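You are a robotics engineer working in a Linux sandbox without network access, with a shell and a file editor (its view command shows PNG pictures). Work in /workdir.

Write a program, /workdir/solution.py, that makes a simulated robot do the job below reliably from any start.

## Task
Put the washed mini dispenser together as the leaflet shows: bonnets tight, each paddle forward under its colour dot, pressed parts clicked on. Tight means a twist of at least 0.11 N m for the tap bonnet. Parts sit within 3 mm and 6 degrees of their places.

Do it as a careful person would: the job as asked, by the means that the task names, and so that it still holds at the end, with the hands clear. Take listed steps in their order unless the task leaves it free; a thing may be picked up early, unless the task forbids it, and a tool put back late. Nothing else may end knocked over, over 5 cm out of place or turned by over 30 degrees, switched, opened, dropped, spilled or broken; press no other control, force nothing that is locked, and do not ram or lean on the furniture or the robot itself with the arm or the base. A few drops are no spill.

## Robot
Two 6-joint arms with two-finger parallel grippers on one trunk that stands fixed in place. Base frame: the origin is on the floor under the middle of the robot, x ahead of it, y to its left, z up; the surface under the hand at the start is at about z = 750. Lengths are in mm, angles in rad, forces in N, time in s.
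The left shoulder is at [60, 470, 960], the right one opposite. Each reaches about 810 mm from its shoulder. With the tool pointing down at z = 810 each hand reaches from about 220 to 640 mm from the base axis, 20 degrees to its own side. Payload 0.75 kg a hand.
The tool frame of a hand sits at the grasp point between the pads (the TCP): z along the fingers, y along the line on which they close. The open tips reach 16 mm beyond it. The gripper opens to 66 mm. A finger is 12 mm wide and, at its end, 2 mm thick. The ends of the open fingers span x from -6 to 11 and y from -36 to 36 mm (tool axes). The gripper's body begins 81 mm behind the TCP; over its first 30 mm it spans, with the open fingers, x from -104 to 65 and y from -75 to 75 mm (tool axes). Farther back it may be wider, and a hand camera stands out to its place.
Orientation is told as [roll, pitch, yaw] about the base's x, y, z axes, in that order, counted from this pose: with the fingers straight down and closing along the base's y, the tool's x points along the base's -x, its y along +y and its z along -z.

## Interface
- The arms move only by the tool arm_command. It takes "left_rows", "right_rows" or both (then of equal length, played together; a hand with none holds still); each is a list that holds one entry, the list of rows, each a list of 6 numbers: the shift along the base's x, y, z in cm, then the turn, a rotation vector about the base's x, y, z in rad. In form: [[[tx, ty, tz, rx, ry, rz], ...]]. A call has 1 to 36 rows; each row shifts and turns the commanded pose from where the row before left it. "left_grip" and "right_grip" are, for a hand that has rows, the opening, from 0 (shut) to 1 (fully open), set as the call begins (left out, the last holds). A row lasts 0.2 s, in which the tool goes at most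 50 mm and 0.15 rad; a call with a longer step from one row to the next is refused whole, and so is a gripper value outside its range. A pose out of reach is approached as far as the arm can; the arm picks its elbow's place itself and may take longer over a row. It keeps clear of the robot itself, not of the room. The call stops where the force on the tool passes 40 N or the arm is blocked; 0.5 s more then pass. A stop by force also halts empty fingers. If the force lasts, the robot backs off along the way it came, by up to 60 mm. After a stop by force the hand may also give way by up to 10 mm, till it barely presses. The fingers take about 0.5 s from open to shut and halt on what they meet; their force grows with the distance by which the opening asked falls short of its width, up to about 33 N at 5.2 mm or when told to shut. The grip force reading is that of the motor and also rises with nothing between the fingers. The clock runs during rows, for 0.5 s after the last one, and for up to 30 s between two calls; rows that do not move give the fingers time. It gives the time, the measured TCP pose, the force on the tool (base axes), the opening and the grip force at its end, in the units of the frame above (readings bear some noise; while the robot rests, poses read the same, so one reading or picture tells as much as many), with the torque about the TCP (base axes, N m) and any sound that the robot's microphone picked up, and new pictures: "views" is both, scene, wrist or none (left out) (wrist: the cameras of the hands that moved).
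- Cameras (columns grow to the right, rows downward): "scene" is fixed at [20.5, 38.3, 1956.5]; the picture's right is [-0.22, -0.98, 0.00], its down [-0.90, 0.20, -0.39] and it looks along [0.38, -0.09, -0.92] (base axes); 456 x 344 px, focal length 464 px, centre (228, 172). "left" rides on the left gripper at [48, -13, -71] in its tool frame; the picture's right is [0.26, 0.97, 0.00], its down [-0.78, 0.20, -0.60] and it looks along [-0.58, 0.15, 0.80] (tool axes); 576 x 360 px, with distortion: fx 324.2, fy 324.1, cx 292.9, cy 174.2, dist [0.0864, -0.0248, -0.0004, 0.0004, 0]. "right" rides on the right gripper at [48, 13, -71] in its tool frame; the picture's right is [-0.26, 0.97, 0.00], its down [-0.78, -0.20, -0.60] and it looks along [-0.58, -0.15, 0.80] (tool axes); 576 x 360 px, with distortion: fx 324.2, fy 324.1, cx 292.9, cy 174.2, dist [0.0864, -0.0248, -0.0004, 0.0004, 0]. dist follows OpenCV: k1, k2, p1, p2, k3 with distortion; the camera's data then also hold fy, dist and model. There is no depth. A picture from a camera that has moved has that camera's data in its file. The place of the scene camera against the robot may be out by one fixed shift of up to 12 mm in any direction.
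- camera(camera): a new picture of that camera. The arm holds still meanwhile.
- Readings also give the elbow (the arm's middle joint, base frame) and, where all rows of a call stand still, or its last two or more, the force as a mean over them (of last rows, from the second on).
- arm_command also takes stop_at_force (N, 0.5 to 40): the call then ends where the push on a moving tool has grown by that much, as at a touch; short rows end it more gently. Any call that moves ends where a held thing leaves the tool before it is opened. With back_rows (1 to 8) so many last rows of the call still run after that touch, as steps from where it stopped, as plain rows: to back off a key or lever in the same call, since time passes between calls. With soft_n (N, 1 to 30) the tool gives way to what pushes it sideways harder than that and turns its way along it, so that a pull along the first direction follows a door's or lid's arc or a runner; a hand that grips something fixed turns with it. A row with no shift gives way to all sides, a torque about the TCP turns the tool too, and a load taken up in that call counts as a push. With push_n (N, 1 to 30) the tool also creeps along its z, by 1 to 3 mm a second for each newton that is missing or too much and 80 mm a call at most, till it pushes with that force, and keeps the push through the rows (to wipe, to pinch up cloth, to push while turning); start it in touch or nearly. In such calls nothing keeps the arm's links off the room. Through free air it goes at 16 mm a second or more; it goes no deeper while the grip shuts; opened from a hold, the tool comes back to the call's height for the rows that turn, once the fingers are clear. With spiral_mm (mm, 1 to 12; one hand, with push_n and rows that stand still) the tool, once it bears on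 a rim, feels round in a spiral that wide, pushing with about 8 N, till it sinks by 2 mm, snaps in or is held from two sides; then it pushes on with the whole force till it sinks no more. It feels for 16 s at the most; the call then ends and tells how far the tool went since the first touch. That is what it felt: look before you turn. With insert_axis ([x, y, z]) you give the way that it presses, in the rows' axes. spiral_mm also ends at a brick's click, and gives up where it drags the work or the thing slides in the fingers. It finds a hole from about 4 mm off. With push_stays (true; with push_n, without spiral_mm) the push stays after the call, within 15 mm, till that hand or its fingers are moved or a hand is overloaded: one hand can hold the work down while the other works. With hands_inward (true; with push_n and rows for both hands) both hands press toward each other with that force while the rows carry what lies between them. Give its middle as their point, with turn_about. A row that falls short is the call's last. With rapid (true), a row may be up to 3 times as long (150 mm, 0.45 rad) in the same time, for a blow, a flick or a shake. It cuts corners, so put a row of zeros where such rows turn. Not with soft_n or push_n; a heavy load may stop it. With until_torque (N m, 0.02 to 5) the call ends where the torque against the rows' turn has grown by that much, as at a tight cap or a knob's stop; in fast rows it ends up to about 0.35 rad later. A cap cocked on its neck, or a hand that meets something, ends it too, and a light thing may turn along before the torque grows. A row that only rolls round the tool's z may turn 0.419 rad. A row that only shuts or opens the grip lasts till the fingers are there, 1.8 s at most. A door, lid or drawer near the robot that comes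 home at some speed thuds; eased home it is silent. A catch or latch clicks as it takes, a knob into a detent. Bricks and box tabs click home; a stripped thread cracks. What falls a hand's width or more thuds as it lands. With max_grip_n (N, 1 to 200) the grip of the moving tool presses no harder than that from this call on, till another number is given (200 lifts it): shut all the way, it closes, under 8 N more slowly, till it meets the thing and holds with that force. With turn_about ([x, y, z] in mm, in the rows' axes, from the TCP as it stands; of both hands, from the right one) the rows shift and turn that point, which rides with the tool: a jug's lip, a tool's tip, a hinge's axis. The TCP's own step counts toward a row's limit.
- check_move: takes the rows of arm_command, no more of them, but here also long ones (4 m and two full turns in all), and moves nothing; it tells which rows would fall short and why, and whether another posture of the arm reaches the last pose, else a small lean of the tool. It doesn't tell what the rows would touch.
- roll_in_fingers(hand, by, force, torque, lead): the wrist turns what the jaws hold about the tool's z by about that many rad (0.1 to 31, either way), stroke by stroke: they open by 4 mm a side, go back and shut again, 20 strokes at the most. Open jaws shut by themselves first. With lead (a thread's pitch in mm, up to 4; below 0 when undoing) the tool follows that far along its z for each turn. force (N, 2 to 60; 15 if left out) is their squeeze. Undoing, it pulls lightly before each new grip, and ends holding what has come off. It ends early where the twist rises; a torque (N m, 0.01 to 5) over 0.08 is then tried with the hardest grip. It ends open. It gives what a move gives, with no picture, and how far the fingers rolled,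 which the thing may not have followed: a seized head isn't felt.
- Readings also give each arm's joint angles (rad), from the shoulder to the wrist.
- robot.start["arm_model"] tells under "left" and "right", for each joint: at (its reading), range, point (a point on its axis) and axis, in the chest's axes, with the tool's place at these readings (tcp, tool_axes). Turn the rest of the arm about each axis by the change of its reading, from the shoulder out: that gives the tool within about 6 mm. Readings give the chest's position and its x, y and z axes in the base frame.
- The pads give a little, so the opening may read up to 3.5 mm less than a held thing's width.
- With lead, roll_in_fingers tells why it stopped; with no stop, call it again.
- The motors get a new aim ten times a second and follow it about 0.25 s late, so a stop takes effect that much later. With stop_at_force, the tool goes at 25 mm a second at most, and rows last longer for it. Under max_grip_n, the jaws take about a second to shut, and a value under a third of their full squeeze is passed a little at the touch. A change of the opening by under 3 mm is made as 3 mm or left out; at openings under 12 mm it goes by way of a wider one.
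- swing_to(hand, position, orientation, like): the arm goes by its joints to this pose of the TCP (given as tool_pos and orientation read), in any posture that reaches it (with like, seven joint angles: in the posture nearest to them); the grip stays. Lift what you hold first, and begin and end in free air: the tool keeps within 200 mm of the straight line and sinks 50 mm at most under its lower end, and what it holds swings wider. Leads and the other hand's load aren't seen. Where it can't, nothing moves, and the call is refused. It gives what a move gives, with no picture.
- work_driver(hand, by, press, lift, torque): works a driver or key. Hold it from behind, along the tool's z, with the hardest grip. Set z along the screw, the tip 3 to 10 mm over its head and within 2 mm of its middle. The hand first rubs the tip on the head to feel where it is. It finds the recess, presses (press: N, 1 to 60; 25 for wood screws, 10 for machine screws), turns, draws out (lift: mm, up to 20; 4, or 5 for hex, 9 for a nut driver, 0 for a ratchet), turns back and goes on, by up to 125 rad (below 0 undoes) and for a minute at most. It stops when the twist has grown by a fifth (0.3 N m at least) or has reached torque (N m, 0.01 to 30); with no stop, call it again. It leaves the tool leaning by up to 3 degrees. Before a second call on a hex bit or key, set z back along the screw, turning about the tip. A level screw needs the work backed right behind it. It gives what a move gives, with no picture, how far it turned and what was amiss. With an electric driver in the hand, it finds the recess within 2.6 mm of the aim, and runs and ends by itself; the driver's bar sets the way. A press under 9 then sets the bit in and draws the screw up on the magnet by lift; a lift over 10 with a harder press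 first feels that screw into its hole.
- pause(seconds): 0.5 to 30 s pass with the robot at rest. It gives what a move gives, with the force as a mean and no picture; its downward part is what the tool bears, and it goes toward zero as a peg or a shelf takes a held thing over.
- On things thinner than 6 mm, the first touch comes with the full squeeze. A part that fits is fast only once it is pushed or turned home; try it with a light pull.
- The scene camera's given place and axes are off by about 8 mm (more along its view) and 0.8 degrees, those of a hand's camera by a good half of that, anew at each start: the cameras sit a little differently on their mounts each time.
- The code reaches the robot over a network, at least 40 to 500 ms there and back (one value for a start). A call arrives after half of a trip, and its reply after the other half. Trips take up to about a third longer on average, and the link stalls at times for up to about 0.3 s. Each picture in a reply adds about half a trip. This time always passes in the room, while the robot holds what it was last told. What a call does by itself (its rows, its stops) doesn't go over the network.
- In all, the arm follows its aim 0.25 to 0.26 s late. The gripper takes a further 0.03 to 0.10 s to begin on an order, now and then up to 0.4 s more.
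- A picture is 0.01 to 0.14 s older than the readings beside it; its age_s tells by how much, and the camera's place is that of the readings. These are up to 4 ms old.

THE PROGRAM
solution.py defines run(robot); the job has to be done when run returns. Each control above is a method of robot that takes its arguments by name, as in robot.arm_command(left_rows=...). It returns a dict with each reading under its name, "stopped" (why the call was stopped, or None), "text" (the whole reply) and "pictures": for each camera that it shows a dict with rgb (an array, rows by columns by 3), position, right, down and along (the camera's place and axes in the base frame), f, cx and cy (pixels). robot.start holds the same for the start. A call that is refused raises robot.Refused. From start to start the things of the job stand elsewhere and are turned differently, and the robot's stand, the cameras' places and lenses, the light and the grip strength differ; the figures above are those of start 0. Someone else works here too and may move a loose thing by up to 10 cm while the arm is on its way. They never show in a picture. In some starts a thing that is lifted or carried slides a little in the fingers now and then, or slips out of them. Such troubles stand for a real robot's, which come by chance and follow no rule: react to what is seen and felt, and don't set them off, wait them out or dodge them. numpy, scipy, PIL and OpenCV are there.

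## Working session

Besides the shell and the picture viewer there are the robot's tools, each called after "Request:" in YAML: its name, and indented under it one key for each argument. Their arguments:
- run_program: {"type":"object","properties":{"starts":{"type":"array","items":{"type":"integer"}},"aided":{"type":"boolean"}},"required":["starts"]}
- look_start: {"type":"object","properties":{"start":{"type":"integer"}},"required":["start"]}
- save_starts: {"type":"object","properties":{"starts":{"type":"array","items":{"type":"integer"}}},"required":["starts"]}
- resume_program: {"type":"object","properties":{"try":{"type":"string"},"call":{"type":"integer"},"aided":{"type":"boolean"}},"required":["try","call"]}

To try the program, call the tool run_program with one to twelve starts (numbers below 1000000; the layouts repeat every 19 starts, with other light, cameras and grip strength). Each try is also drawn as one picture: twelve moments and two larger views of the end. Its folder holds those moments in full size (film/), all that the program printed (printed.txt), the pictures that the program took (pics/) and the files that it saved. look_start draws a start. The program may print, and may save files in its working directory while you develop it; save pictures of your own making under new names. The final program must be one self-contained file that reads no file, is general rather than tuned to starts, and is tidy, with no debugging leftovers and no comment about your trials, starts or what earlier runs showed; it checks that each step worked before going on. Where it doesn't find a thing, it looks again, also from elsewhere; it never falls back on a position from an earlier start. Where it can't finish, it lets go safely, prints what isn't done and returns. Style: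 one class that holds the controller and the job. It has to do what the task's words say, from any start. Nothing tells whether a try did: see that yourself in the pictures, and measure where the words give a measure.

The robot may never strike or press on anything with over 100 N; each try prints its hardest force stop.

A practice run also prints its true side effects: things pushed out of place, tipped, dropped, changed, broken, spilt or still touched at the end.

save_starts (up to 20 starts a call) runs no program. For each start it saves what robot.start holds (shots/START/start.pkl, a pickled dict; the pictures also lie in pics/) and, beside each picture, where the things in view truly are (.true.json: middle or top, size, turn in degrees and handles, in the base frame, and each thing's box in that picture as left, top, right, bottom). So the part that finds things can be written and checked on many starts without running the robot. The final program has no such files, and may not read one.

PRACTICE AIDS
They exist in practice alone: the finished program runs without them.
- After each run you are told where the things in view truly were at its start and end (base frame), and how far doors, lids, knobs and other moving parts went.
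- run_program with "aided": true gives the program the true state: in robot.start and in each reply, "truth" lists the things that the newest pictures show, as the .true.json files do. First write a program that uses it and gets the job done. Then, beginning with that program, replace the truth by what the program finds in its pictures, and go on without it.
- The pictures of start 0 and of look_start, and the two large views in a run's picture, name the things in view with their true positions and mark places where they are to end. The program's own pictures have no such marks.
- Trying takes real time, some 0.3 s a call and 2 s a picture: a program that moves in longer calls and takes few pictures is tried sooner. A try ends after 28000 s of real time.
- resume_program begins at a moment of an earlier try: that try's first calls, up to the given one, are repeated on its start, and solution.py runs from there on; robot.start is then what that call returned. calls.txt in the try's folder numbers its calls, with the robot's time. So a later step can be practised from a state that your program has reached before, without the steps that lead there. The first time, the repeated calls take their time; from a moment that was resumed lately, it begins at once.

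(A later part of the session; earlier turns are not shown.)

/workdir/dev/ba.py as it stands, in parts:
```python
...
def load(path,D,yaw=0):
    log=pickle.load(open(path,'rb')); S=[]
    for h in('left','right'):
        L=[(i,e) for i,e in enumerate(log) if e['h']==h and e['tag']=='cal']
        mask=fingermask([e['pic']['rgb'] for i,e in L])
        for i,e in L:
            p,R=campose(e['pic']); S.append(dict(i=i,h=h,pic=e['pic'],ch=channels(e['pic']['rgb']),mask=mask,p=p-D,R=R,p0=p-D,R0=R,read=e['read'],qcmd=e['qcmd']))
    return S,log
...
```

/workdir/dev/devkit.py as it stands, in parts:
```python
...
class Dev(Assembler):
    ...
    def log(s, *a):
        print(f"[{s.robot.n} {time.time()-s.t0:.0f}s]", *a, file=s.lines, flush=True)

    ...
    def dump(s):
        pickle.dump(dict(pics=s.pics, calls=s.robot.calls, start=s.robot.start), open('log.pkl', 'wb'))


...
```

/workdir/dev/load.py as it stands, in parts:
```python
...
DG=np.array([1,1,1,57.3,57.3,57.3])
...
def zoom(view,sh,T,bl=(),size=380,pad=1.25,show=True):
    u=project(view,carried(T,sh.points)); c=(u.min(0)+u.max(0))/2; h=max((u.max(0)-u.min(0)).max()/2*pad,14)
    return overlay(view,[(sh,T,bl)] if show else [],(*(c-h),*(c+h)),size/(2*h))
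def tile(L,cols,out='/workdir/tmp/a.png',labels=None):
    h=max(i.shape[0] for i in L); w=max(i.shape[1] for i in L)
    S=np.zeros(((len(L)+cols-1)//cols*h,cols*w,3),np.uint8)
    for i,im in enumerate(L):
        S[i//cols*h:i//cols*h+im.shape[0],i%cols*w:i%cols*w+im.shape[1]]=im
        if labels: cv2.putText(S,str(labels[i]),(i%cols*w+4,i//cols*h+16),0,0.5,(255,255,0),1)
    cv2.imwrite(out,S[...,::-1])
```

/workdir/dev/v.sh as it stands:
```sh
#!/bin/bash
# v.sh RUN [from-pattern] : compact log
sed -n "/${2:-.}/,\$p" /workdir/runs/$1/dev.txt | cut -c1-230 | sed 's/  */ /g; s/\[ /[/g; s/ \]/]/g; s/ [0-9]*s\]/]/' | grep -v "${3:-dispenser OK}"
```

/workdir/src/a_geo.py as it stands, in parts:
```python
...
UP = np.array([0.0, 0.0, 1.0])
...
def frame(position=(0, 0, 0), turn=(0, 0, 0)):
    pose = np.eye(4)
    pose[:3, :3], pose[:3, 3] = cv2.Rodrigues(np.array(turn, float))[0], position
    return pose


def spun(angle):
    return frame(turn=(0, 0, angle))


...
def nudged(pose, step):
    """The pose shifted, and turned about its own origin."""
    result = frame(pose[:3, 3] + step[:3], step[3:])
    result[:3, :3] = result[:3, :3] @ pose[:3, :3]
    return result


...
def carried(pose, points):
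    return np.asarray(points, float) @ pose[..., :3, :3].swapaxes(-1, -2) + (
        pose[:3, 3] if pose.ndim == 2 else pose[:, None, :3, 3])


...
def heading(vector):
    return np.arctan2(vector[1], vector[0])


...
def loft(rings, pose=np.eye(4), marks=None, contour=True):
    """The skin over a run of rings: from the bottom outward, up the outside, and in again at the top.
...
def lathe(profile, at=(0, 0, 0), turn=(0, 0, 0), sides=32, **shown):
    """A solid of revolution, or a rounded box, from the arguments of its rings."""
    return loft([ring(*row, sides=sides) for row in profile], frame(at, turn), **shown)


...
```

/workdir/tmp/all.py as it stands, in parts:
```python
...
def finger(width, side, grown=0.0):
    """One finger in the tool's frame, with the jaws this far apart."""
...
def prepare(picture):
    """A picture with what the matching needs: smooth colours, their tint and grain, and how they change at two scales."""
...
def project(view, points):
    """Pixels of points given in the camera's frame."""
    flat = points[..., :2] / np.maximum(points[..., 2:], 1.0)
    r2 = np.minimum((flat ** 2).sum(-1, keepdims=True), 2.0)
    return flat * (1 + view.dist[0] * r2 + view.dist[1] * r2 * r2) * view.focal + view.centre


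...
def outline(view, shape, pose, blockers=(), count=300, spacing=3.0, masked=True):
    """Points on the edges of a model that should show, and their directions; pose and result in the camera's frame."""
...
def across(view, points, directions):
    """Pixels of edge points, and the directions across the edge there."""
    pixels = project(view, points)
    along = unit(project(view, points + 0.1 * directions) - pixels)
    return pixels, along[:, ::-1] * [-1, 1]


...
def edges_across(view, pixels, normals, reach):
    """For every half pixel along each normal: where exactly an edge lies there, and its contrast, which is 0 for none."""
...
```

View /workdir/runs/031_start3/film.png

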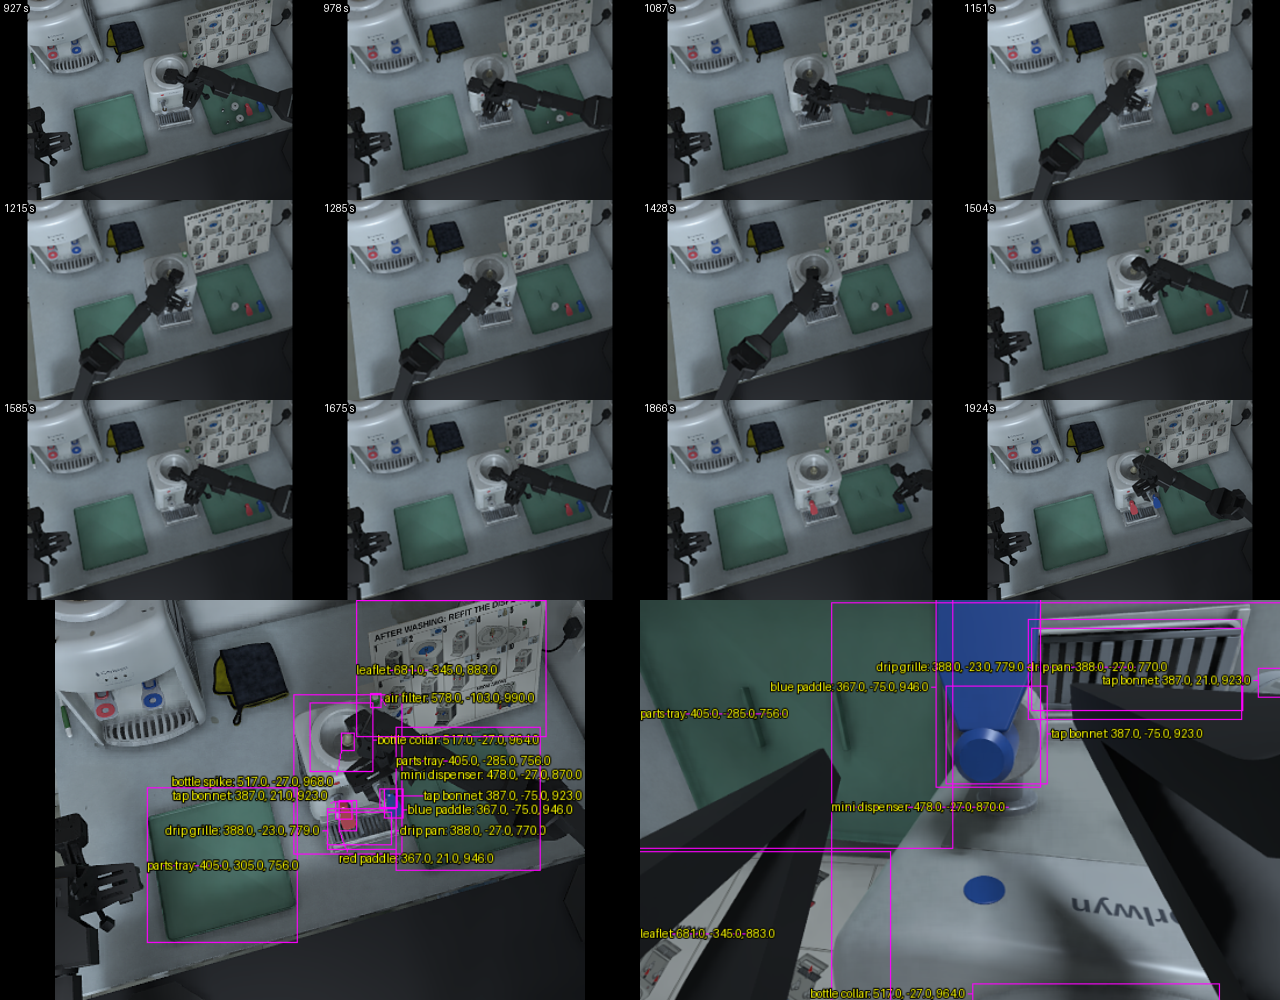

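```bash
cd /workdir && dev/v.sh 031_start3 "STEP 12" "dispenser OK\|route\|NO None\|seen" | cut -c1-250 | tail -n +18; python3 - <<'E'
import pickle,numpy as np
np.set_printoptions(linewidth=220,suppress=True,precision=3)
L=pickle.load(open('runs/031_start3/log.pkl','rb'))
for c in L['calls']:
    if 455<=c['n']<=483:
        r=c['reply']; 
        if 'left_rows' in c['kw']:
            rows=np.array(c['kw']['left_rows'][0])
            print(c['n'],len(rows),{k:v for k,v in c['kw'].items() if 'rows' not in k},'t',r['t'],'pos',r['left_tool_pos'],'ori',r['left_orientation'],'F',r['left_contact_force'],'T',r['left_torque'],'w',r['left_gripper_width'],'q',r['left_joint angles'], 'sum',rows.sum(0)*[10,10,10,1,1,1], 'real %.0f'%c['real'])
E
```

```text
[556] pic 32 right red paddle OK share 0.84 n 125 surprise 4.8 step [0.15 0.65 -0.03 -2.33 -5.95 5.7]
[556] pic 32 right red paddle OK share 0.91 n 127 surprise 3.6 step [-0.63 0.52 -1.61 -0.74 -10.96 4.47]
[556] spin merit 2.4261342719097163
[558] set F [-3. -6.8 2.8] w 16.7 q3 1.36 lag [0. 19. -0. 7. -2. -1.] part [0.65 -0.77 3.18 -0.53 -0.5 -0.16] Tz -0.03 <[280.0, -18.0, 763.0] yaw -102.0 tilt 2 z [752.0, 774.0]> 
[559] set F [-2.8 -6. 9.4] w 16.7 q3 1.36 lag [0. 30. 2. 3. -4. -4.] part [0.98 0.26 -0.36 -0.29 -0.57 -0.14] Tz -0.1 <[280.0, -17.0, 760.0] yaw -102.0 tilt 1 z [750.0, 770.0]> 
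[563] pic 33 right red paddle OK share 0.91 n 100 surprise 1.3 step [-1.15 -0.4 -0.53 1.75 -0.31 -1.26]
[563] plan right red paddle lean 25 here 2.0 there 2.4 q [1.08 0.63 1.01 -0.33 1.2 0.78]
[565] pic 34 right red paddle OK share 0.82 n 82 surprise 3.2 step [-1. -1. 0.4 -0.61 0.72 -0.59]
[568] at grasp [-0.11 -0.58 0.4 0.46 0.24 -0.33]
[569] width 17.0 33.1
[571] pic 35 right red paddle NO share 0.98 n 108 surprise 7.1 step [-0.56 -0.53 -2.45 -0.59 8.28 -4.99]
[571] pic 35 right red paddle NO share 0.99 n 108 surprise 6.2 step [-0.43 -0.49 -2.56 -0.72 8.6 -4.7]
[571] pic 35 right red paddle OK share 0.98 n 106 surprise 3.5 step [-0.13 -0.51 -2.69 -0.72 9.32 -4.04]
[571] spin merit 1.220352249576512
[573] pic 36 right red paddle OK share 1.00 n 107 surprise 0.5 step [0.1 -0.04 -0.06 0.13 0.28 0.18]
[576] pic 37 right red paddle OK share 0.98 n 108 surprise 0.4 step [0.01 -0.01 -0.01 -0.03 0. -0.11]
[581] settled F [-1.3 -3.4 2.] w 17.0 q3 0.80 lag [0. 21. 0. 0. 7. -0.] part [0.17 1.19 18.56 -0.22 0. 0.02] Tz 0.02 <[369.0, 21.0, 964.0] yaw -89.0 tilt 1 z [954.0, 975.0]> 
[582] lower 8 0 0 F [-7.1 -14.3 -3.6] w 17.0 q3 0.80 lag [0. 17. 1. 0. 5. -1.] part [0.01 0.83 7.64 0.31 0.98 -0.08] Tz 0.09 <[369.0, 21.0, 954.0] yaw -89.0 tilt 0 z [944.0, 964.0]> 
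[583] lower 8 0.0 0 F [-2.3 -4.2 4.9] w 17.0 q3 0.79 lag [-2. 23. 4. -4. -4. 0.] part [-1.79 1.61 1.52 0.82 1.47 -0.05] Tz -0.07 <[368.0, 21.0, 948.0] yaw -89.0 tilt 1 z [937.0, 959.0]> 
[584] lower 3 6 0 F [-6.5 -11.9 6.2] w 17.0 q3 0.79 lag [-7. 40. 9. 7. 2. 1.] part [-1.23 1.75 2.35 0.66 1.45 0.] Tz 0.05 <[368.0, 21.0, 948.0] yaw -89.0 tilt 1 z [937.0, 958.0]> 
[585] >> heard: snap
[585] lower 3 13 0 F [-1. 0.4 19.4] w 17.0 q3 0.78 lag [-2. 51. 25. 7. -2. -1.] part [-1.54 1.14 0.34 0.69 2.07 -0.19] Tz 0.0 <[368.0, 21.0, 947.0] yaw -89.0 tilt 1 z [936.0, 957.0]> 
[589] pic 38 right collar OK share 0.86 n 246 surprise 2.4 step [0.55 -0.22 -0.26 -0.25 0.01 -0.07]
[589] pic 38 right red paddle OK share 0.92 n 91 surprise 1.2 step [-1.36 0.94 -0.05 1.06 -0.01 -0.81]
[589] let go [-1.73 0.11 0.81 1.06 0.65 0.21] <[367.0, 21.0, 946.0] yaw -89.0 tilt 0 z [936.0, 956.0]>
[589] misfit red paddle [-1.73 0.11 0.81 1.06 0.65 0.21] <[367.0, 21.0, 946.0] yaw -89.0 tilt 0 z [936.0, 956.0]> <[478.0, -27.0, 870.0] yaw -90.0 tilt 0 z [750.0, 989.0]>
[589] misfit red paddle [-1.73 0.11 0.81 1.06 0.65 0.21] <[367.0, 21.0, 946.0] yaw -89.0 tilt 0 z [936.0, 956.0]> <[478.0, -27.0, 870.0] yaw -90.0 tilt 0 z [750.0, 989.0]>
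[589] CHECKPOINT done 12 red paddle 589
[589] STEP 13 blue paddle
[589] plan right blue paddle lean 0 here 2.1 there 2.8 q [0.88 0.61 1. -0.02 1.56 0.51]
[591] pic 39 right blue paddle OK share 0.72 n 87 surprise 1.1 step [0.39 -0.09 -0.26 0.11 -0.14 0.03]
[595] at grasp [1.1 -0.58 -0.53 0.05 -0.03 0.1]
[596] width 16.7 33.1
[598] pic 40 right blue paddle OK share 0.91 n 104 surprise 5.7 step [-0.74 -1.37 -2.12 2.68 2.42 -6.4]
[598] pic 40 right blue paddle OK share 0.96 n 107 surprise 4.8 step [-0.32 -0.96 -0.54 -0.73 4.79 -6.64]
[598] pic 40 right blue paddle OK share 0.94 n 108 surprise 2.7 step [0.18 -1.01 -0.78 -0.39 6.25 -6.15]
[598] spin merit 1.822029262468679
[600] pic 41 right blue paddle OK share 0.70 n 108 surprise 3.9 step [-0.03 -0.77 0.84 -0.3 0.13 0.14]
[600] pic 41 right blue paddle OK share 0.92 n 107 surprise 3.0 step [0.79 0.45 2.38 -7.07 2.13 2.63]
[600] pic 41 right blue paddle OK share 0.90 n 107 surprise 1.9 step [-0.4 -0.24 3.92 -4.37 -2.31 1.02]
[603] pic 42 right blue paddle OK share 0.85 n 107 surprise 0.8 step [0.1 0.09 -0.15 -0.35 0.35 0.05]
[608] settled F [7.7 7.5 4.4] w 16.7 q3 0.55 lag [-2. 18. -9. 0. 6. 0.] part [-0.45 0.5 13.72 -1.04 -0.09 -0.04] Tz -0.02 <[369.0, -76.0, 959.0] yaw -90.0 tilt 6 z [946.0, 972.0]> 
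[609] lower 8 0 0 F [-3.3 -3.4 -0.8] w 16.7 q3 0.56 lag [0. 29. -11. -3. 7. 0.] part [-0.39 -0.08 6. -0.64 0.55 -0.06] Tz 0.01 <[368.0, -76.0, 951.0] yaw -90.0 tilt 6 z [938.0, 964.0]> 
[610] lower 8 0.0 0 F [-12. -13.7 -2.1] w 16.7 q3 0.54 lag [-2. 17. 18. -3. -12. 0.] part [-1.57 1.07 2.32 -0.1 0.92 0.1] Tz -0.02 <[367.0, -75.0, 947.0] yaw -89.0 tilt 6 z [934.0, 960.0]> 
[611] lower 8 0.0 0 F [-10.4 -11.8 -1.8] w 16.7 q3 0.54 lag [0. 25. 2. -9. 0. 0.] part [-1.36 1.3 1.8 -0.1 0.92 0.1] Tz 0.04 <[367.0, -75.0, 947.0] yaw -89.0 tilt 6 z [934.0, 960.0]> 
[612] lower 3 6 0 F [-8.4 -9.5 4.7] w 16.7 q3 0.54 lag [0. 37. 6. -7. -3. 0.] part [-0.95 0.8 0.54 -0.12 1.16 0.07] Tz 0.01 <[367.0, -75.0, 946.0] yaw -89.0 tilt 6 z [933.0, 959.0]> 
[613] >> heard: snap
[613] lower 3 13 0 F [-8.4 -9.9 11.3] w 16.7 q3 0.55 lag [0. 53. 4. -5. 1. 3.] part [-0.66 0.49 -0.41 -0.19 1.21 0.21] Tz -0.01 <[367.0, -75.0, 946.0] yaw -89.0 tilt 3 z [935.0, 957.0]> 
[617] pic 43 right blue paddle OK share 0.95 n 142 surprise 1.5 step [-1.04 -0. -1.17 1.95 -1.68 -0.09]
[617] let go [-1.2 0.02 0.74 1.83 1.46 -0.85] <[367.0, -75.0, 946.0] yaw -89.0 tilt 0 z [936.0, 956.0]>
[617] misfit blue paddle [-1.2 0.02 0.74 1.83 1.46 -0.85] <[367.0, -75.0, 946.0] yaw -89.0 tilt 0 z [936.0, 956.0]> <[478.0, -27.0, 870.0] yaw -90.0 tilt 0 z [750.0, 989.0]>
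[617] misfit blue paddle [-1.2 0.02 0.74 1.83 1.46 -0.85] <[367.0, -75.0, 946.0] yaw -89.0 tilt 0 z [936.0, 956.0]> <[478.0, -27.0, 870.0] yaw -90.0 tilt 0 z [750.0, 989.0]>
[617] CHECKPOINT done 13 blue paddle 617
[617] FINISHED
455 31 {'max_grip_n': 20, 'until_torque': 0.22, 'left_grip': 0.0} t 1292.2 pos [380.5, 52.6, 943.4] ori [0.014, 0.021, -0.743] F [3.0, -2.0, 9.7] T [0.29, 0.29, 0.05] w 32.1 q [0.92, 0.661, 0.0, 0.967, -0.01, 1.538, 0.176] sum [-0.487 -0.744 -4.807  0.008  0.01  -1.4  ] real 22
456 27 {'left_grip': 0.6515151515151515} t 1299.0 pos [380.1, 52.7, 942.2] ori [0.03, -0.007, 0.641] F [2.6, -3.4, 0.9] T [0.19, 0.2, -0.01] w 43.2 q [0.92, 0.667, 0.0, 0.962, -0.007, 1.543, 1.56] sum [ 0.488  0.752  4.386 -0.014 -0.002  1.401] real 9
457 31 {'max_grip_n': 20, 'until_torque': 0.22, 'left_grip': 0.0} t 1308.4 pos [380.2, 52.8, 941.7] ori [0.014, 0.025, -0.742] F [1.2, -2.4, 8.8] T [0.24, 0.44, 0.06] w 31.6 q [0.92, 0.665, 0.0, 0.967, -0.01, 1.538, 0.178] sum [-0.481 -0.756 -4.831  0.008  0.01  -1.401] real 29
458 26 {'left_grip': 0.6515151515151515} t 1315.0 pos [380.4, 53.2, 944.4] ori [0.03, -0.003, 0.641] F [-2.1, 3.3, -1.0] T [0.1, 0.03, -0.04] w 43.5 q [0.916, 0.665, 0.0, 0.958, -0.003, 1.548, 1.557] sum [ 0.49   0.748  4.386 -0.016 -0.     1.401] real 9
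459 1 {'views': 'wrist'} t 1316.0 pos [380.6, 53.2, 944.4] ori [0.03, -0.003, 0.641] F [-2.0, 3.3, 0.0] T [0.1, 0.05, -0.03] w 43.5 q [0.916, 0.665, 0.0, 0.958, -0.003, 1.548, 1.557] sum [0. 0. 0. 0. 0. 0.] real 2
460 31 {'max_grip_n': 20, 'until_torque': 0.22, 'left_grip': 0.0} t 1324.7 pos [381.1, 51.9, 943.6] ori [0.016, 0.014, -0.738] F [-3.3, 5.0, 3.5] T [0.0, 0.14, 0.03] w 32.4 q [0.922, 0.66, 0.0, 0.967, -0.014, 1.531, 0.183] sum [-0.418 -0.986 -4.737  0.008  0.01  -1.398] real 23
461 26 {'left_grip': 0.6515151515151515} t 1331.8 pos [380.6, 52.4, 940.7] ori [0.03, -0.005, 0.642] F [3.0, -3.6, 2.0] T [0.19, 0.2, -0.01] w 43.2 q [0.918, 0.67, 0.0, 0.96, -0.005, 1.541, 1.56] sum [ 0.488  0.746  4.389 -0.015 -0.002  1.401] real 9
462 31 {'max_grip_n': 20, 'until_torque': 0.22, 'left_grip': 0.0} t 1339.0 pos [380.5, 52.9, 940.5] ori [0.026, 0.021, -0.335] F [-4.9, 7.1, -0.6] T [-0.15, -0.08, -0.18] w 31.6 q [0.92, 0.67, 0.0, 0.96, -0.01, 1.543, 0.583] sum [-0.564 -0.786 -4.908  0.008  0.01  -1.401] real 18
463 21 {'left_grip': 0.6515151515151515} t 1344.5 pos [378.5, 52.4, 934.5] ori [0.035, 0.004, 0.655] F [3.3, -8.0, 1.7] T [0.23, 0.16, -0.11] w 43.5 q [0.918, 0.67, 0.0, 0.983, 0.005, 1.524, 1.571] sum [ 0.148  1.27  -2.061 -0.017  0.009  0.987] real 9
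464 1 {'views': 'wrist'} t 1345.5 pos [378.5, 52.4, 934.5] ori [0.035, 0.004, 0.655] F [4.0, -6.0, 1.0] T [0.2, 0.16, -0.09] w 43.5 q [0.918, 0.67, 0.0, 0.983, 0.003, 1.524, 1.571] sum [0. 0. 0. 0. 0. 0.] real 3
465 31 {'max_grip_n': 20, 'until_torque': 0.22, 'left_grip': 0.0} t 1355.6 pos [369.4, 51.9, 934.9] ori [0.001, 0.058, -0.742] F [-7.4, 2.7, 6.4] T [0.08, 0.19, 0.06] w 14.0 q [0.93, 0.668, 0.0, 0.984, 0.009, 1.548, 0.187] sum [ 0.673  0.171 -4.758  0.006  0.012 -1.405] real 30
466 26 {'left_grip': 0.6515151515151515} t 1362.9 pos [372.8, 44.6, 938.3] ori [0.019, 0.021, 0.63] F [3.5, -14.0, 3.5] T [0.14, 0.17, -0.15] w 44.0 q [0.929, 0.667, 0.0, 0.974, 0.021, 1.52, 1.557] sum [ 0.495  0.739  4.388 -0.016  0.002  1.401] real 18
467 1 {'views': 'wrist'} t 1363.9 pos [372.9, 44.8, 938.2] ori [0.017, 0.021, 0.632] F [3.1, -13.0, 2.1] T [0.13, 0.16, -0.15] w 44.0 q [0.929, 0.667, 0.0, 0.974, 0.021, 1.518, 1.557] sum [0. 0. 0. 0. 0. 0.] real 3
468 1 {'left_grip': 0.6515151515151515} t 1365.7 pos [373.1, 44.9, 938.1] ori [0.017, 0.021, 0.632] F [3.0, -13.8, 2.7] T [0.13, 0.16, -0.18] w 44.0 q [0.929, 0.667, 0.0, 0.974, 0.021, 1.518, 1.557] sum [0. 0. 0. 0. 0. 0.] real 4
469 14 {} t 1369.2 pos [374.0, 45.2, 971.3] ori [0.021, 0.026, 0.644] F [-11.4, 13.9, -5.5] T [-0.2, -0.19, 0.05] w 43.2 q [0.923, 0.668, 0.0, 0.862, 0.028, 1.632, 1.567] sum [-7.598 -9.618 27.545 -0.006  0.023 -0.019] real 6
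470 24 {} t 1375.0 pos [298.2, 450.8, 1078.2] ori [0.01, -0.169, 0.035] F [6.4, -1.8, 5.0] T [-0.04, 0.32, 0.03] w 43.2 q [0.11, -0.506, 0.0, 1.997, -0.035, 1.485, 0.147] sum [-78.605 406.858 103.943   0.079  -0.239  -0.595] real 6
475 24 {'left_grip': 0.6515151515151515} t 1396.6 pos [385.6, 45.7, 964.1] ori [-0.014, -0.009, 0.679] F [-9.7, 14.1, -4.7] T [-0.17, -0.19, -0.07] w 43.2 q [0.92, 0.665, 0.0, 0.892, -0.009, 1.571, 1.597] sum [  87.539 -408.511 -110.634   -0.104    0.184    0.632] real 7
476 1 {'views': 'wrist'} t 1397.5 pos [385.6, 45.5, 964.3] ori [-0.016, -0.009, 0.679] F [-9.0, 13.3, -4.4] T [-0.19, -0.17, -0.02] w 43.2 q [0.92, 0.665, 0.0, 0.89, -0.009, 1.571, 1.597] sum [0. 0. 0. 0. 0. 0.] real 2
477 15 {} t 1401.9 pos [384.3, 43.3, 939.8] ori [0.026, -0.012, 0.679] F [-4.0, 5.6, 1.0] T [0.15, 0.08, -0.04] w 43.2 q [0.925, 0.714, 0.0, 0.885, -0.01, 1.569, 1.602] sum [ -0.489  -1.268 -28.012   0.04    0.025  -0.003] real 5
478 31 {'max_grip_n': 20, 'until_torque': 0.22, 'left_grip': 0.0} t 1410.5 pos [370.1, 39.3, 939.6] ori [-0.007, 0.055, -0.728] F [-1.2, 1.4, -0.1] T [-0.09, -0.06, -0.05] w 0.0 q [0.941, 0.712, 0.0, 0.888, 0.017, 1.592, 0.213] sum [ 0.568  0.486  7.206 -0.014  0.002 -1.396] real 29
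479 27 {'left_grip': 0.6515151515151515} t 1417.5 pos [371.4, 31.1, 937.3] ori [0.016, 0.022, 0.639] F [2.1, -14.4, 3.8] T [-0.04, 0.11, -0.18] w 43.5 q [0.946, 0.714, 0.0, 0.894, 0.023, 1.55, 1.583] sum [14.493  4.647 -0.866 -0.016 -0.024  1.405] real 17
480 1 {'views': 'wrist'} t 1418.5 pos [374.8, 33.4, 937.2] ori [0.016, 0.014, 0.644] F [-0.5, -10.2, -0.8] T [-0.18, 0.04, -0.18] w 43.2 q [0.941, 0.714, 0.0, 0.894, 0.016, 1.55, 1.585] sum [0. 0. 0. 0. 0. 0.] real 4
481 31 {'max_grip_n': 20, 'until_torque': 0.22, 'left_grip': 0.0} t 1428.2 pos [366.4, 27.2, 940.6] ori [0.014, 0.047, -0.251] F [-0.9, 0.7, 0.7] T [-0.07, -0.02, 0.01] w 0.0 q [0.958, 0.747, 0.0, 0.82, 0.021, 1.618, 0.707] sum [ -0.807 -11.152  -4.257   0.012   0.005  -1.407] real 31
482 19 {'left_grip': 0.6515151515151515} t 1433.4 pos [371.4, 21.1, 937.2] ori [0.019, 0.023, 0.62] F [-4.8, -11.9, 2.3] T [-0.27, -0.13, -0.29] w 42.9 q [0.956, 0.761, 0.0, 0.808, 0.023, 1.592, 1.574] sum [19.631  7.915 -2.186 -0.004 -0.026  0.917] real 14
483 1 {'views': 'wrist'} t 1434.4 pos [371.3, 21.2, 937.2] ori [0.019, 0.023, 0.62] F [-3.8, -11.3, 2.9] T [-0.23, -0.05, -0.24] w 43.2 q [0.956, 0.761, 0.0, 0.808, 0.023, 1.592, 1.574] sum [0. 0. 0. 0. 0. 0.] real 4
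```

```bash
cd /workdir; cat dev/ed.py dev/s3.py
```

```text
def edit(f,*pairs):
    f='/workdir/'+f; s=open(f).read()
    for a,b in pairs:
        assert a in s,(f,a)
        s=s.replace(a,b)
    open(f,'w').write(s)
def between(f,a,b,new):
    f='/workdir/'+f; s=open(f).read(); i=s.index(a); k=s.index(b,i) if b else len(s)
    open(f,'w').write(s[:i]+new+s[k:])
# s3.py RUN idx,idx,... [cols] [zoomname] : pictures with the fitted models drawn
exec(open('/workdir/dev/load.py').read())
log=pickle.load(open(f'/workdir/runs/{sys.argv[1]}/log.pkl','rb')); P=log['pics']
idx=[int(a) for a in sys.argv[2].split(',')] if ':' not in sys.argv[2] else list(range(*[int(a) for a in sys.argv[2].split(':')]))
cols=int(sys.argv[3]) if len(sys.argv)>3 else 2
zn=sys.argv[4] if len(sys.argv)>4 else None
DM=dispenser_model(); L=[]; lab=[]
for i in idx:
    p=P[i]; v=prepare(p['pic'])
    items=[(KINDS[n].pinched if T[2,3]<135 and n=='plunger' else KINDS[n].shape if n in KINDS else DM,T,()) for n,ok,T in p['fits'] if n!='fingers']
    if zn:
        for n,ok,T in p['fits']:
            if n==zn: L+=[zoom(v,KINDS[n].shape,T,size=300,pad=1.5,show=False),zoom(v,KINDS[n].shape,T,size=300,pad=1.5)]; lab+=[f"{i} n{p['n']}",ok]; break
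    else: L.append(overlay(v,items,scale=1 if len(idx)>2 else 1.5)); lab.append(f"{i} n{p['n']}")
tile(L,cols,labels=lab)
```

```bash
cd /workdir && python3 dev/s3.py 031_start3 31,33,34,35,37,38 4 "red paddle" && cp tmp/a.png tmp/b.png && python3 dev/s3.py 031_start3 31,39,40,41,42,43 4 "blue paddle"; cat dev/load.py | head -60
```

```text
import sys,glob,pickle,time,os
os.environ.setdefault('OMP_NUM_THREADS','1')
sys.path.insert(0,'/workdir/dev')
SRC=''.join(open(f).read() for f in sorted(glob.glob('/workdir/src/[a-y]_*.py')))
open('/workdir/tmp/all.py','w').write(SRC)
exec(compile(SRC,'/workdir/tmp/all.py','exec'))
np.set_printoptions(linewidth=200,suppress=True,precision=2)
DG=np.array([1,1,1,57.3,57.3,57.3])
def overlay(view,items,box=None,scale=2,rot=True,gain=True,dots=True):
    """items: (shape, pose in camera, blockers)"""
    im=view.rgb.copy()
    if box is None: box=(0,0,576,360)
    x0,y0,x1,y1=[int(v) for v in box]; x0=max(x0,0);y0=max(y0,0)
    im=im[y0:y1,x0:x1]
    if gain: im=255*np.clip(im/np.percentile(im,99.7),0,1)**0.85
    fr=view.free[y0:y1,x0:x1]; im[(fr==0)&(cv2.dilate(fr,np.ones((3,3)))>0)]=(255,160,0)
    im=cv2.resize(im.astype(np.uint8),None,fx=scale,fy=scale,interpolation=cv2.INTER_CUBIC)
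    for sh,T,bl in items:
        P,_=outline(view,sh,T,bl,count=900,spacing=max(7/scale,1.2))
        for u in project(view,P): cv2.circle(im,np.int32(((u-[x0,y0]+.5)*scale-.5)*16),13,(255,0,255),-1,cv2.LINE_AA,4)
    return np.ascontiguousarray(im[::-1,::-1]) if rot else im
def zoom(view,sh,T,bl=(),size=380,pad=1.25,show=True):
    u=project(view,carried(T,sh.points)); c=(u.min(0)+u.max(0))/2; h=max((u.max(0)-u.min(0)).max()/2*pad,14)
    return overlay(view,[(sh,T,bl)] if show else [],(*(c-h),*(c+h)),size/(2*h))
def tile(L,cols,out='/workdir/tmp/a.png',labels=None):
    h=max(i.shape[0] for i in L); w=max(i.shape[1] for i in L)
    S=np.zeros(((len(L)+cols-1)//cols*h,cols*w,3),np.uint8)
    for i,im in enumerate(L):
        S[i//cols*h:i//cols*h+im.shape[0],i%cols*w:i%cols*w+im.shape[1]]=im
        if labels: cv2.putText(S,str(labels[i]),(i%cols*w+4,i//cols*h+16),0,0.5,(255,255,0),1)
    cv2.imwrite(out,S[...,::-1])
```

View /workdir/tmp/b.png

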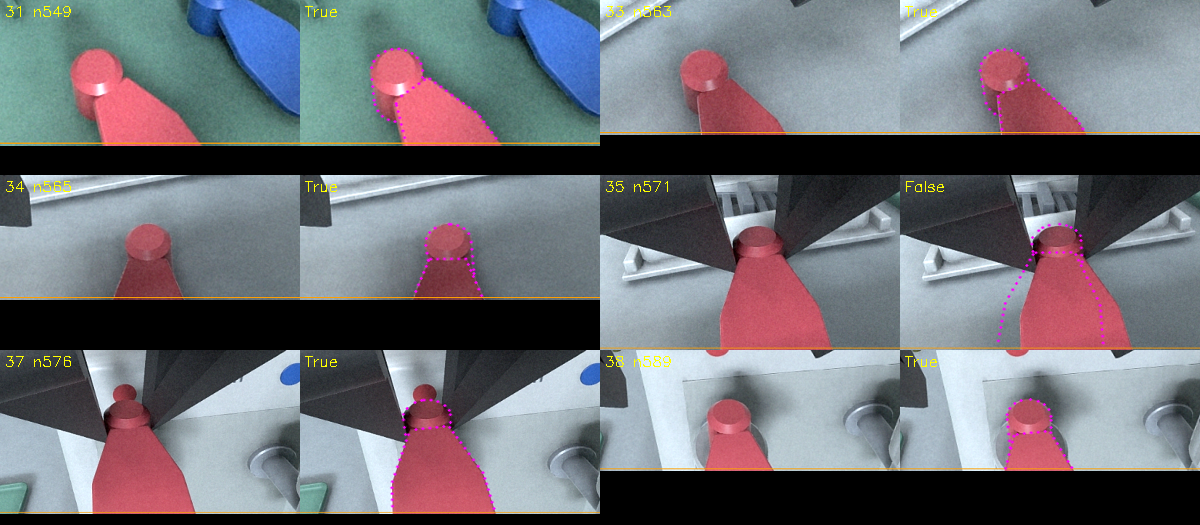

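View /workdir/tmp/a.png

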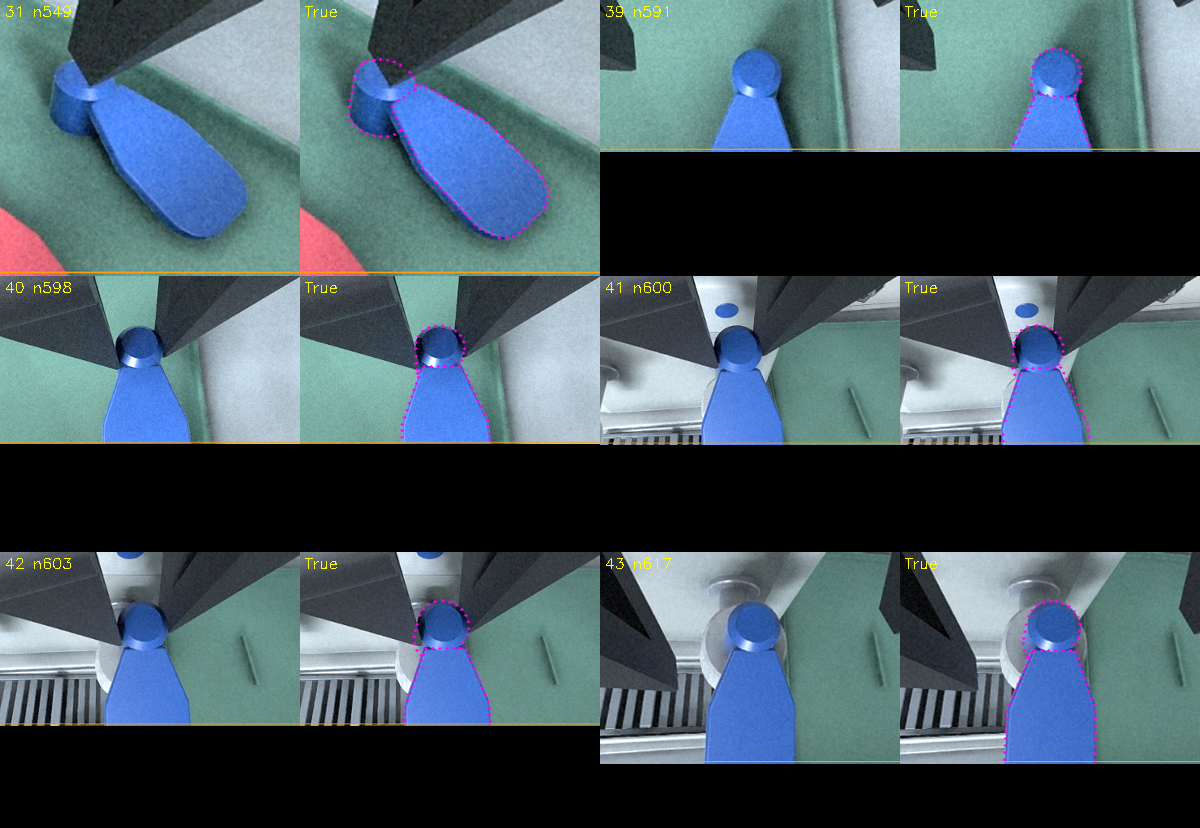

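```bash
cd /workdir && cat > dev/m9.py <<'E'
exec(open('/workdir/dev/load.py').read())
from scipy.optimize import least_squares
data=[]
for f in sorted(glob.glob('/workdir/runs/0[1-3]*/log.pkl')):
    try: log=pickle.load(open(f,'rb'))
    except Exception as e: continue
    for i,p in enumerate(log['pics']):
        if 'fits' not in p: continue
        last={n:(ok,T) for n,ok,T in p['fits'] if 'paddle' in n}
        for n,(ok,T) in last.items():
            W=p['cam']@T
            if not ok: continue
            tool=inv(p['tool'])@W
            if p['width']<25: continue
            z=min((750,754,936.2),key=lambda z:abs(z-W[2,3]))
            if abs(z-W[2,3])>2.5: continue
            d=norm(T[:3,3])
            if d>260: continue
            data.append((f.split('/')[-2],i,n,p['pic'],p['cam'],W,z,d,p['width'],inv(p['cam'])@p['tool']))
            print(data[-1][:3],round(d),z,W[:3,3])
    del log
pickle.dump(data,open('/workdir/tmp/pad.pkl','wb'))
E
python3 dev/m9.py
```

```text
('012_start0', 10, 'red paddle') 237 754 [ 399.18 -449.34  753.41]
('014_start0', 22, 'red paddle') 221 754 [ 399.12 -447.89  753.33]
('015_start3', 28, 'red paddle') 228 754 [ 348.41 -335.7   753.42]
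('019_start0', 0, 'blue paddle') 149 754 [ 396.37 -508.69  754.15]
('019_start0', 5, 'blue paddle') 143 936.2 [ 419.9  -151.41  937.27]
('021_start6', 10, 'red paddle') 242 754 [ 500.43 -392.09  752.83]
('027_start3', 14, 'red paddle') 238 754 [ 349.09 -335.47  753.06]
('029_start3', 24, 'red paddle') 239 754 [ 349.02 -335.18  753.14]
('030_start3', 7, 'red paddle') 229 754 [ 349.05 -334.99  753.54]
('030_start3', 12, 'red paddle') 202 754 [ 348.99 -334.9   753.35]
('030_start3', 12, 'blue paddle') 244 754 [ 349.15 -394.82  753.48]
('031_start3', 31, 'red paddle') 148 754 [ 348.49 -335.29  753.06]
('031_start3', 31, 'blue paddle') 173 754 [ 348.63 -395.19  753.35]
('031_start3', 33, 'red paddle') 139 750 [302.12 -18.47 750.28]
('031_start3', 34, 'red paddle') 146 750 [302.26 -18.91 749.41]
('031_start3', 38, 'red paddle') 133 936.2 [387.76  22.15 937.03]
('031_start3', 39, 'blue paddle') 152 754 [ 348.6  -395.1   753.36]
('031_start3', 43, 'blue paddle') 121 936.2 [388.71 -74.09 936.95]
```

```bash
cd /workdir && cat > dev/m10.py <<'E'
exec(open('/workdir/dev/load.py').read())
data=pickle.load(open('/workdir/tmp/pad.pkl','rb'))
def shape(p,marks=(3,)):
    r,zc,rt,zt,b0,sl,th=p[:7]; half=p[7:].reshape(-1,2)
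    rim=np.r_[half,half[::-1]*[1,-1]]; n=len(rim)
    top=np.c_[rim,b0+sl*rim[:,0]]; low=top-th*UP
    blade=loft(np.array([np.tile(low.mean(0),(n,1)),low,top,np.tile(top.mean(0),(n,1))]),marks=())
    solids=[lathe([(0,0.2),(r,0.2),(r,zc),(rt,zt),(0,zt)],marks=marks),blade]
    return Record(**{key: np.concatenate([vars(s)[key] for s in solids]) for key in vars(solids[0])})
p=np.r_[8.9,17.7,6.7,19.9,20.5,0.308,2.5,np.ravel([(-8.5, 6.75), (-25.1, 13.4), (-42.3, 13.2), (-46.2, 10.5), (-48, 6.3)])]
sp=np.r_[1,1,1,.3,1,.03,.7,[1]*10]; p0=p.copy()
V=[]
for run,i,n,pic,cam,W,z,d,w,tool in data:
    v=prepare(pic)
    for side in (1,-1):
        c=carried(tool,finger(w,side,0.8).faces).reshape(-1,3); cv2.fillConvexPoly(v.free,cv2.convexHull(project(v,c[c[:,2]>3]).astype(np.int32)),0)
    V.append(Record(v=v,cam=cam,W=frame((*W[:2,3],z))@spun(heading(W[:2,0])),x=np.zeros(6),name=(run,i,n)))
sx=np.array([3,3,.6,.003,.003,.05])
for it,reach in enumerate((3,2.5,2,2,1.5,1.5,1.5,1.2)):
    sh=shape(p); shs=[shape(p+0.01*sp*e) for e in np.eye(len(p))]
    N=len(p)+6*len(V); H=np.diag(np.r_[1/sp**2,np.tile(1/sx**2,len(V))]); g=-H@np.r_[p-p0,np.concatenate([a.x for a in V])]; res=[]
    for k,a in enumerate(V):
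        T=inv(a.cam)@nudged(a.W,a.x)
        P,D=outline(a.v,sh,T,count=400,spacing=1.5)
        u,nr=across(a.v,P,D); gaps,con=edges_across(a.v,u,nr,reach)
        j=(np.log(con+1e-30)-(gaps/(0.7*reach))**2).argmax(1); t=gaps[j*0+np.arange(len(j)),j]; c=con[np.arange(len(j)),j]
        L=carried(inv(T),P); A,B=sh.edges[:,0],sh.edges[:,1]
        s=np.clip(((L[:,None]-A)*(B-A)).sum(2)/((B-A)**2).sum(1),0,1); e=norm(L[:,None]-A-s[...,None]*(B-A),axis=2).argmin(1); s=s[np.arange(len(e)),e][:,None]
        J=np.zeros((len(P),N))
        for m,s2 in enumerate(shs): J[:,m]=((project(a.v,carried(T,s2.edges[e,0]*(1-s)+s2.edges[e,1]*s))-u)*nr).sum(1)/(0.01*sp[m])
        for m in range(6): J[:,len(p)+6*k+m]=((project(a.v,carried(inv(a.cam)@nudged(a.W,a.x+1e-4*np.eye(6)[m]),L))-u)*nr).sum(1)/1e-4
        w=c**2/(c**2+.04**2)/(1+(t/(0.3*reach))**2)/0.6**2*0.3
        H+=J.T*w@J; g+=J.T@(w*t); res.append(np.mean((abs(t)<0.7)&(c>.02)))
    dx=np.linalg.solve(H,g); p+=dx[:len(p)]
    for k,a in enumerate(V): a.x+=dx[len(p)+6*k:][:6]
    print(np.mean(res).round(3),p, '%.3f'%p[5])
print(np.sqrt(np.diag(inv(H)))[:len(p)])
for a,r in zip(V,res): print(a.name,a.x*DG,round(r,2),nudged(a.W,a.x)[:3,3])
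sh=shape(p); sh.points=sh.faces.reshape(-1,3)
tile([zoom(a.v,sh,inv(a.cam)@nudged(a.W,a.x),size=400,pad=1.1,show=s) for a in (V[3],V[12],V[11],V[17],V[4],V[9]) for s in (0,1)],4)
E
python3 dev/m10.py
```

```text
0.455 [  8.87  17.43   6.65  19.99  20.45   0.35   0.63  -8.36   6.93 -24.93  13.74 -41.9   13.63 -46.02  10.64 -47.97   6.25] 0.348
0.799 [  8.88  17.26   6.56  19.99  20.29   0.35   0.42  -8.36   6.96 -24.87  13.77 -41.79  13.69 -46.01  10.65 -47.96   6.22] 0.347
0.859 [  8.89  17.27   6.53  19.96  20.23   0.35   0.39  -8.36   6.97 -24.74  13.76 -41.71  13.69 -45.98  10.64 -47.93   6.29] 0.347
0.883 [  8.9   17.32   6.51  19.95  20.18   0.35   0.37  -8.36   6.99 -24.71  13.77 -41.7   13.7  -45.98  10.63 -47.91   6.32] 0.346
0.896 [  8.9   17.33   6.5   19.93  20.14   0.35   0.36  -8.34   7.   -24.67  13.78 -41.71  13.71 -46.    10.6  -47.89   6.3 ] 0.347
0.895 [  8.91  17.34   6.5   19.93  20.12   0.35   0.34  -8.33   7.01 -24.66  13.79 -41.71  13.72 -46.    10.6  -47.89   6.27] 0.347
0.89 [  8.91  17.34   6.49  19.93  20.09   0.35   0.29  -8.31   7.03 -24.66  13.83 -41.73  13.73 -46.01  10.61 -47.89   6.28] 0.347
0.894 [  8.91  17.35   6.49  19.91  20.07   0.35   0.28  -8.31   7.04 -24.65  13.84 -41.76  13.74 -46.02  10.61 -47.9    6.27] 0.348
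[0.03 0.14 0.03 0.1  0.14 0.01 0.14 0.06 0.05 0.17 0.06 0.33 0.1  0.29 0.35 0.13 0.42]
('012_start0', 10, 'red paddle') [ 0.08  0.16  0.09 -0.01  0.    0.74] 0.86 [ 399.26 -449.19  754.09]
('014_start0', 22, 'red paddle') [ 0.02  0.49 -0.12  0.01 -0.01  0.47] 0.97 [ 399.14 -447.4   753.88]
('015_start3', 28, 'red paddle') [-0.3   0.11  0.02 -0.    0.01  0.1 ] 0.93 [ 348.12 -335.6   754.02]
('019_start0', 0, 'blue paddle') [ 0.91  0.08 -0.37  0.02 -0.03  0.69] 0.92 [ 397.28 -508.61  753.63]
('019_start0', 5, 'blue paddle') [ 1.33  0.22  0.37 -0.02  0.01  1.01] 0.86 [ 421.23 -151.19  936.57]
('021_start6', 10, 'red paddle') [-0.16  0.32  0.05 -0.01  0.01  0.79] 0.82 [ 500.27 -391.78  754.05]
('027_start3', 14, 'red paddle') [-0.01 -0.15  0.03  0.01  0.   -0.5 ] 0.87 [ 349.08 -335.61  754.03]
('029_start3', 24, 'red paddle') [-0.81  0.52 -0.14  0.   -0.   -0.5 ] 0.94 [ 348.21 -334.66  753.86]
('030_start3', 7, 'red paddle') [-0.38 -0.19 -0.08 -0.01 -0.01 -0.28] 0.93 [ 348.67 -335.18  753.92]
('030_start3', 12, 'red paddle') [-0.47 -0.27 -0.28  0.01  0.   -0.16] 0.94 [ 348.52 -335.17  753.72]
('030_start3', 12, 'blue paddle') [-0.37 -0.36 -0.17 -0.01  0.03  0.08] 0.93 [ 348.78 -395.18  753.83]
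('031_start3', 31, 'red paddle') [-0.49 -0.29 -0.17 -0.02  0.   -0.83] 0.82 [ 348.   -335.58  753.83]
('031_start3', 31, 'blue paddle') [-0.32 -0.1  -0.01  0.06 -0.04  0.17] 0.95 [ 348.31 -395.29  753.99]
('031_start3', 33, 'red paddle') [ 0.6  -0.09  0.27  0.02 -0.01  0.99] 0.8 [302.71 -18.56 750.27]
('031_start3', 34, 'red paddle') [ 0.1   0.25 -0.04  0.01 -0.01  1.19] 0.8 [302.37 -18.66 749.96]
('031_start3', 38, 'red paddle') [ 1.23  0.06  0.07 -0.02 -0.03  0.28] 0.93 [388.98  22.21 936.27]
('031_start3', 39, 'blue paddle') [-0.33 -0.62  0.07 -0.01  0.01  0.18] 0.93 [ 348.28 -395.73  754.07]
('031_start3', 43, 'blue paddle') [ 0.8   0.16  0.13 -0.05  0.01  0.94] 0.91 [389.51 -73.93 936.33]
```

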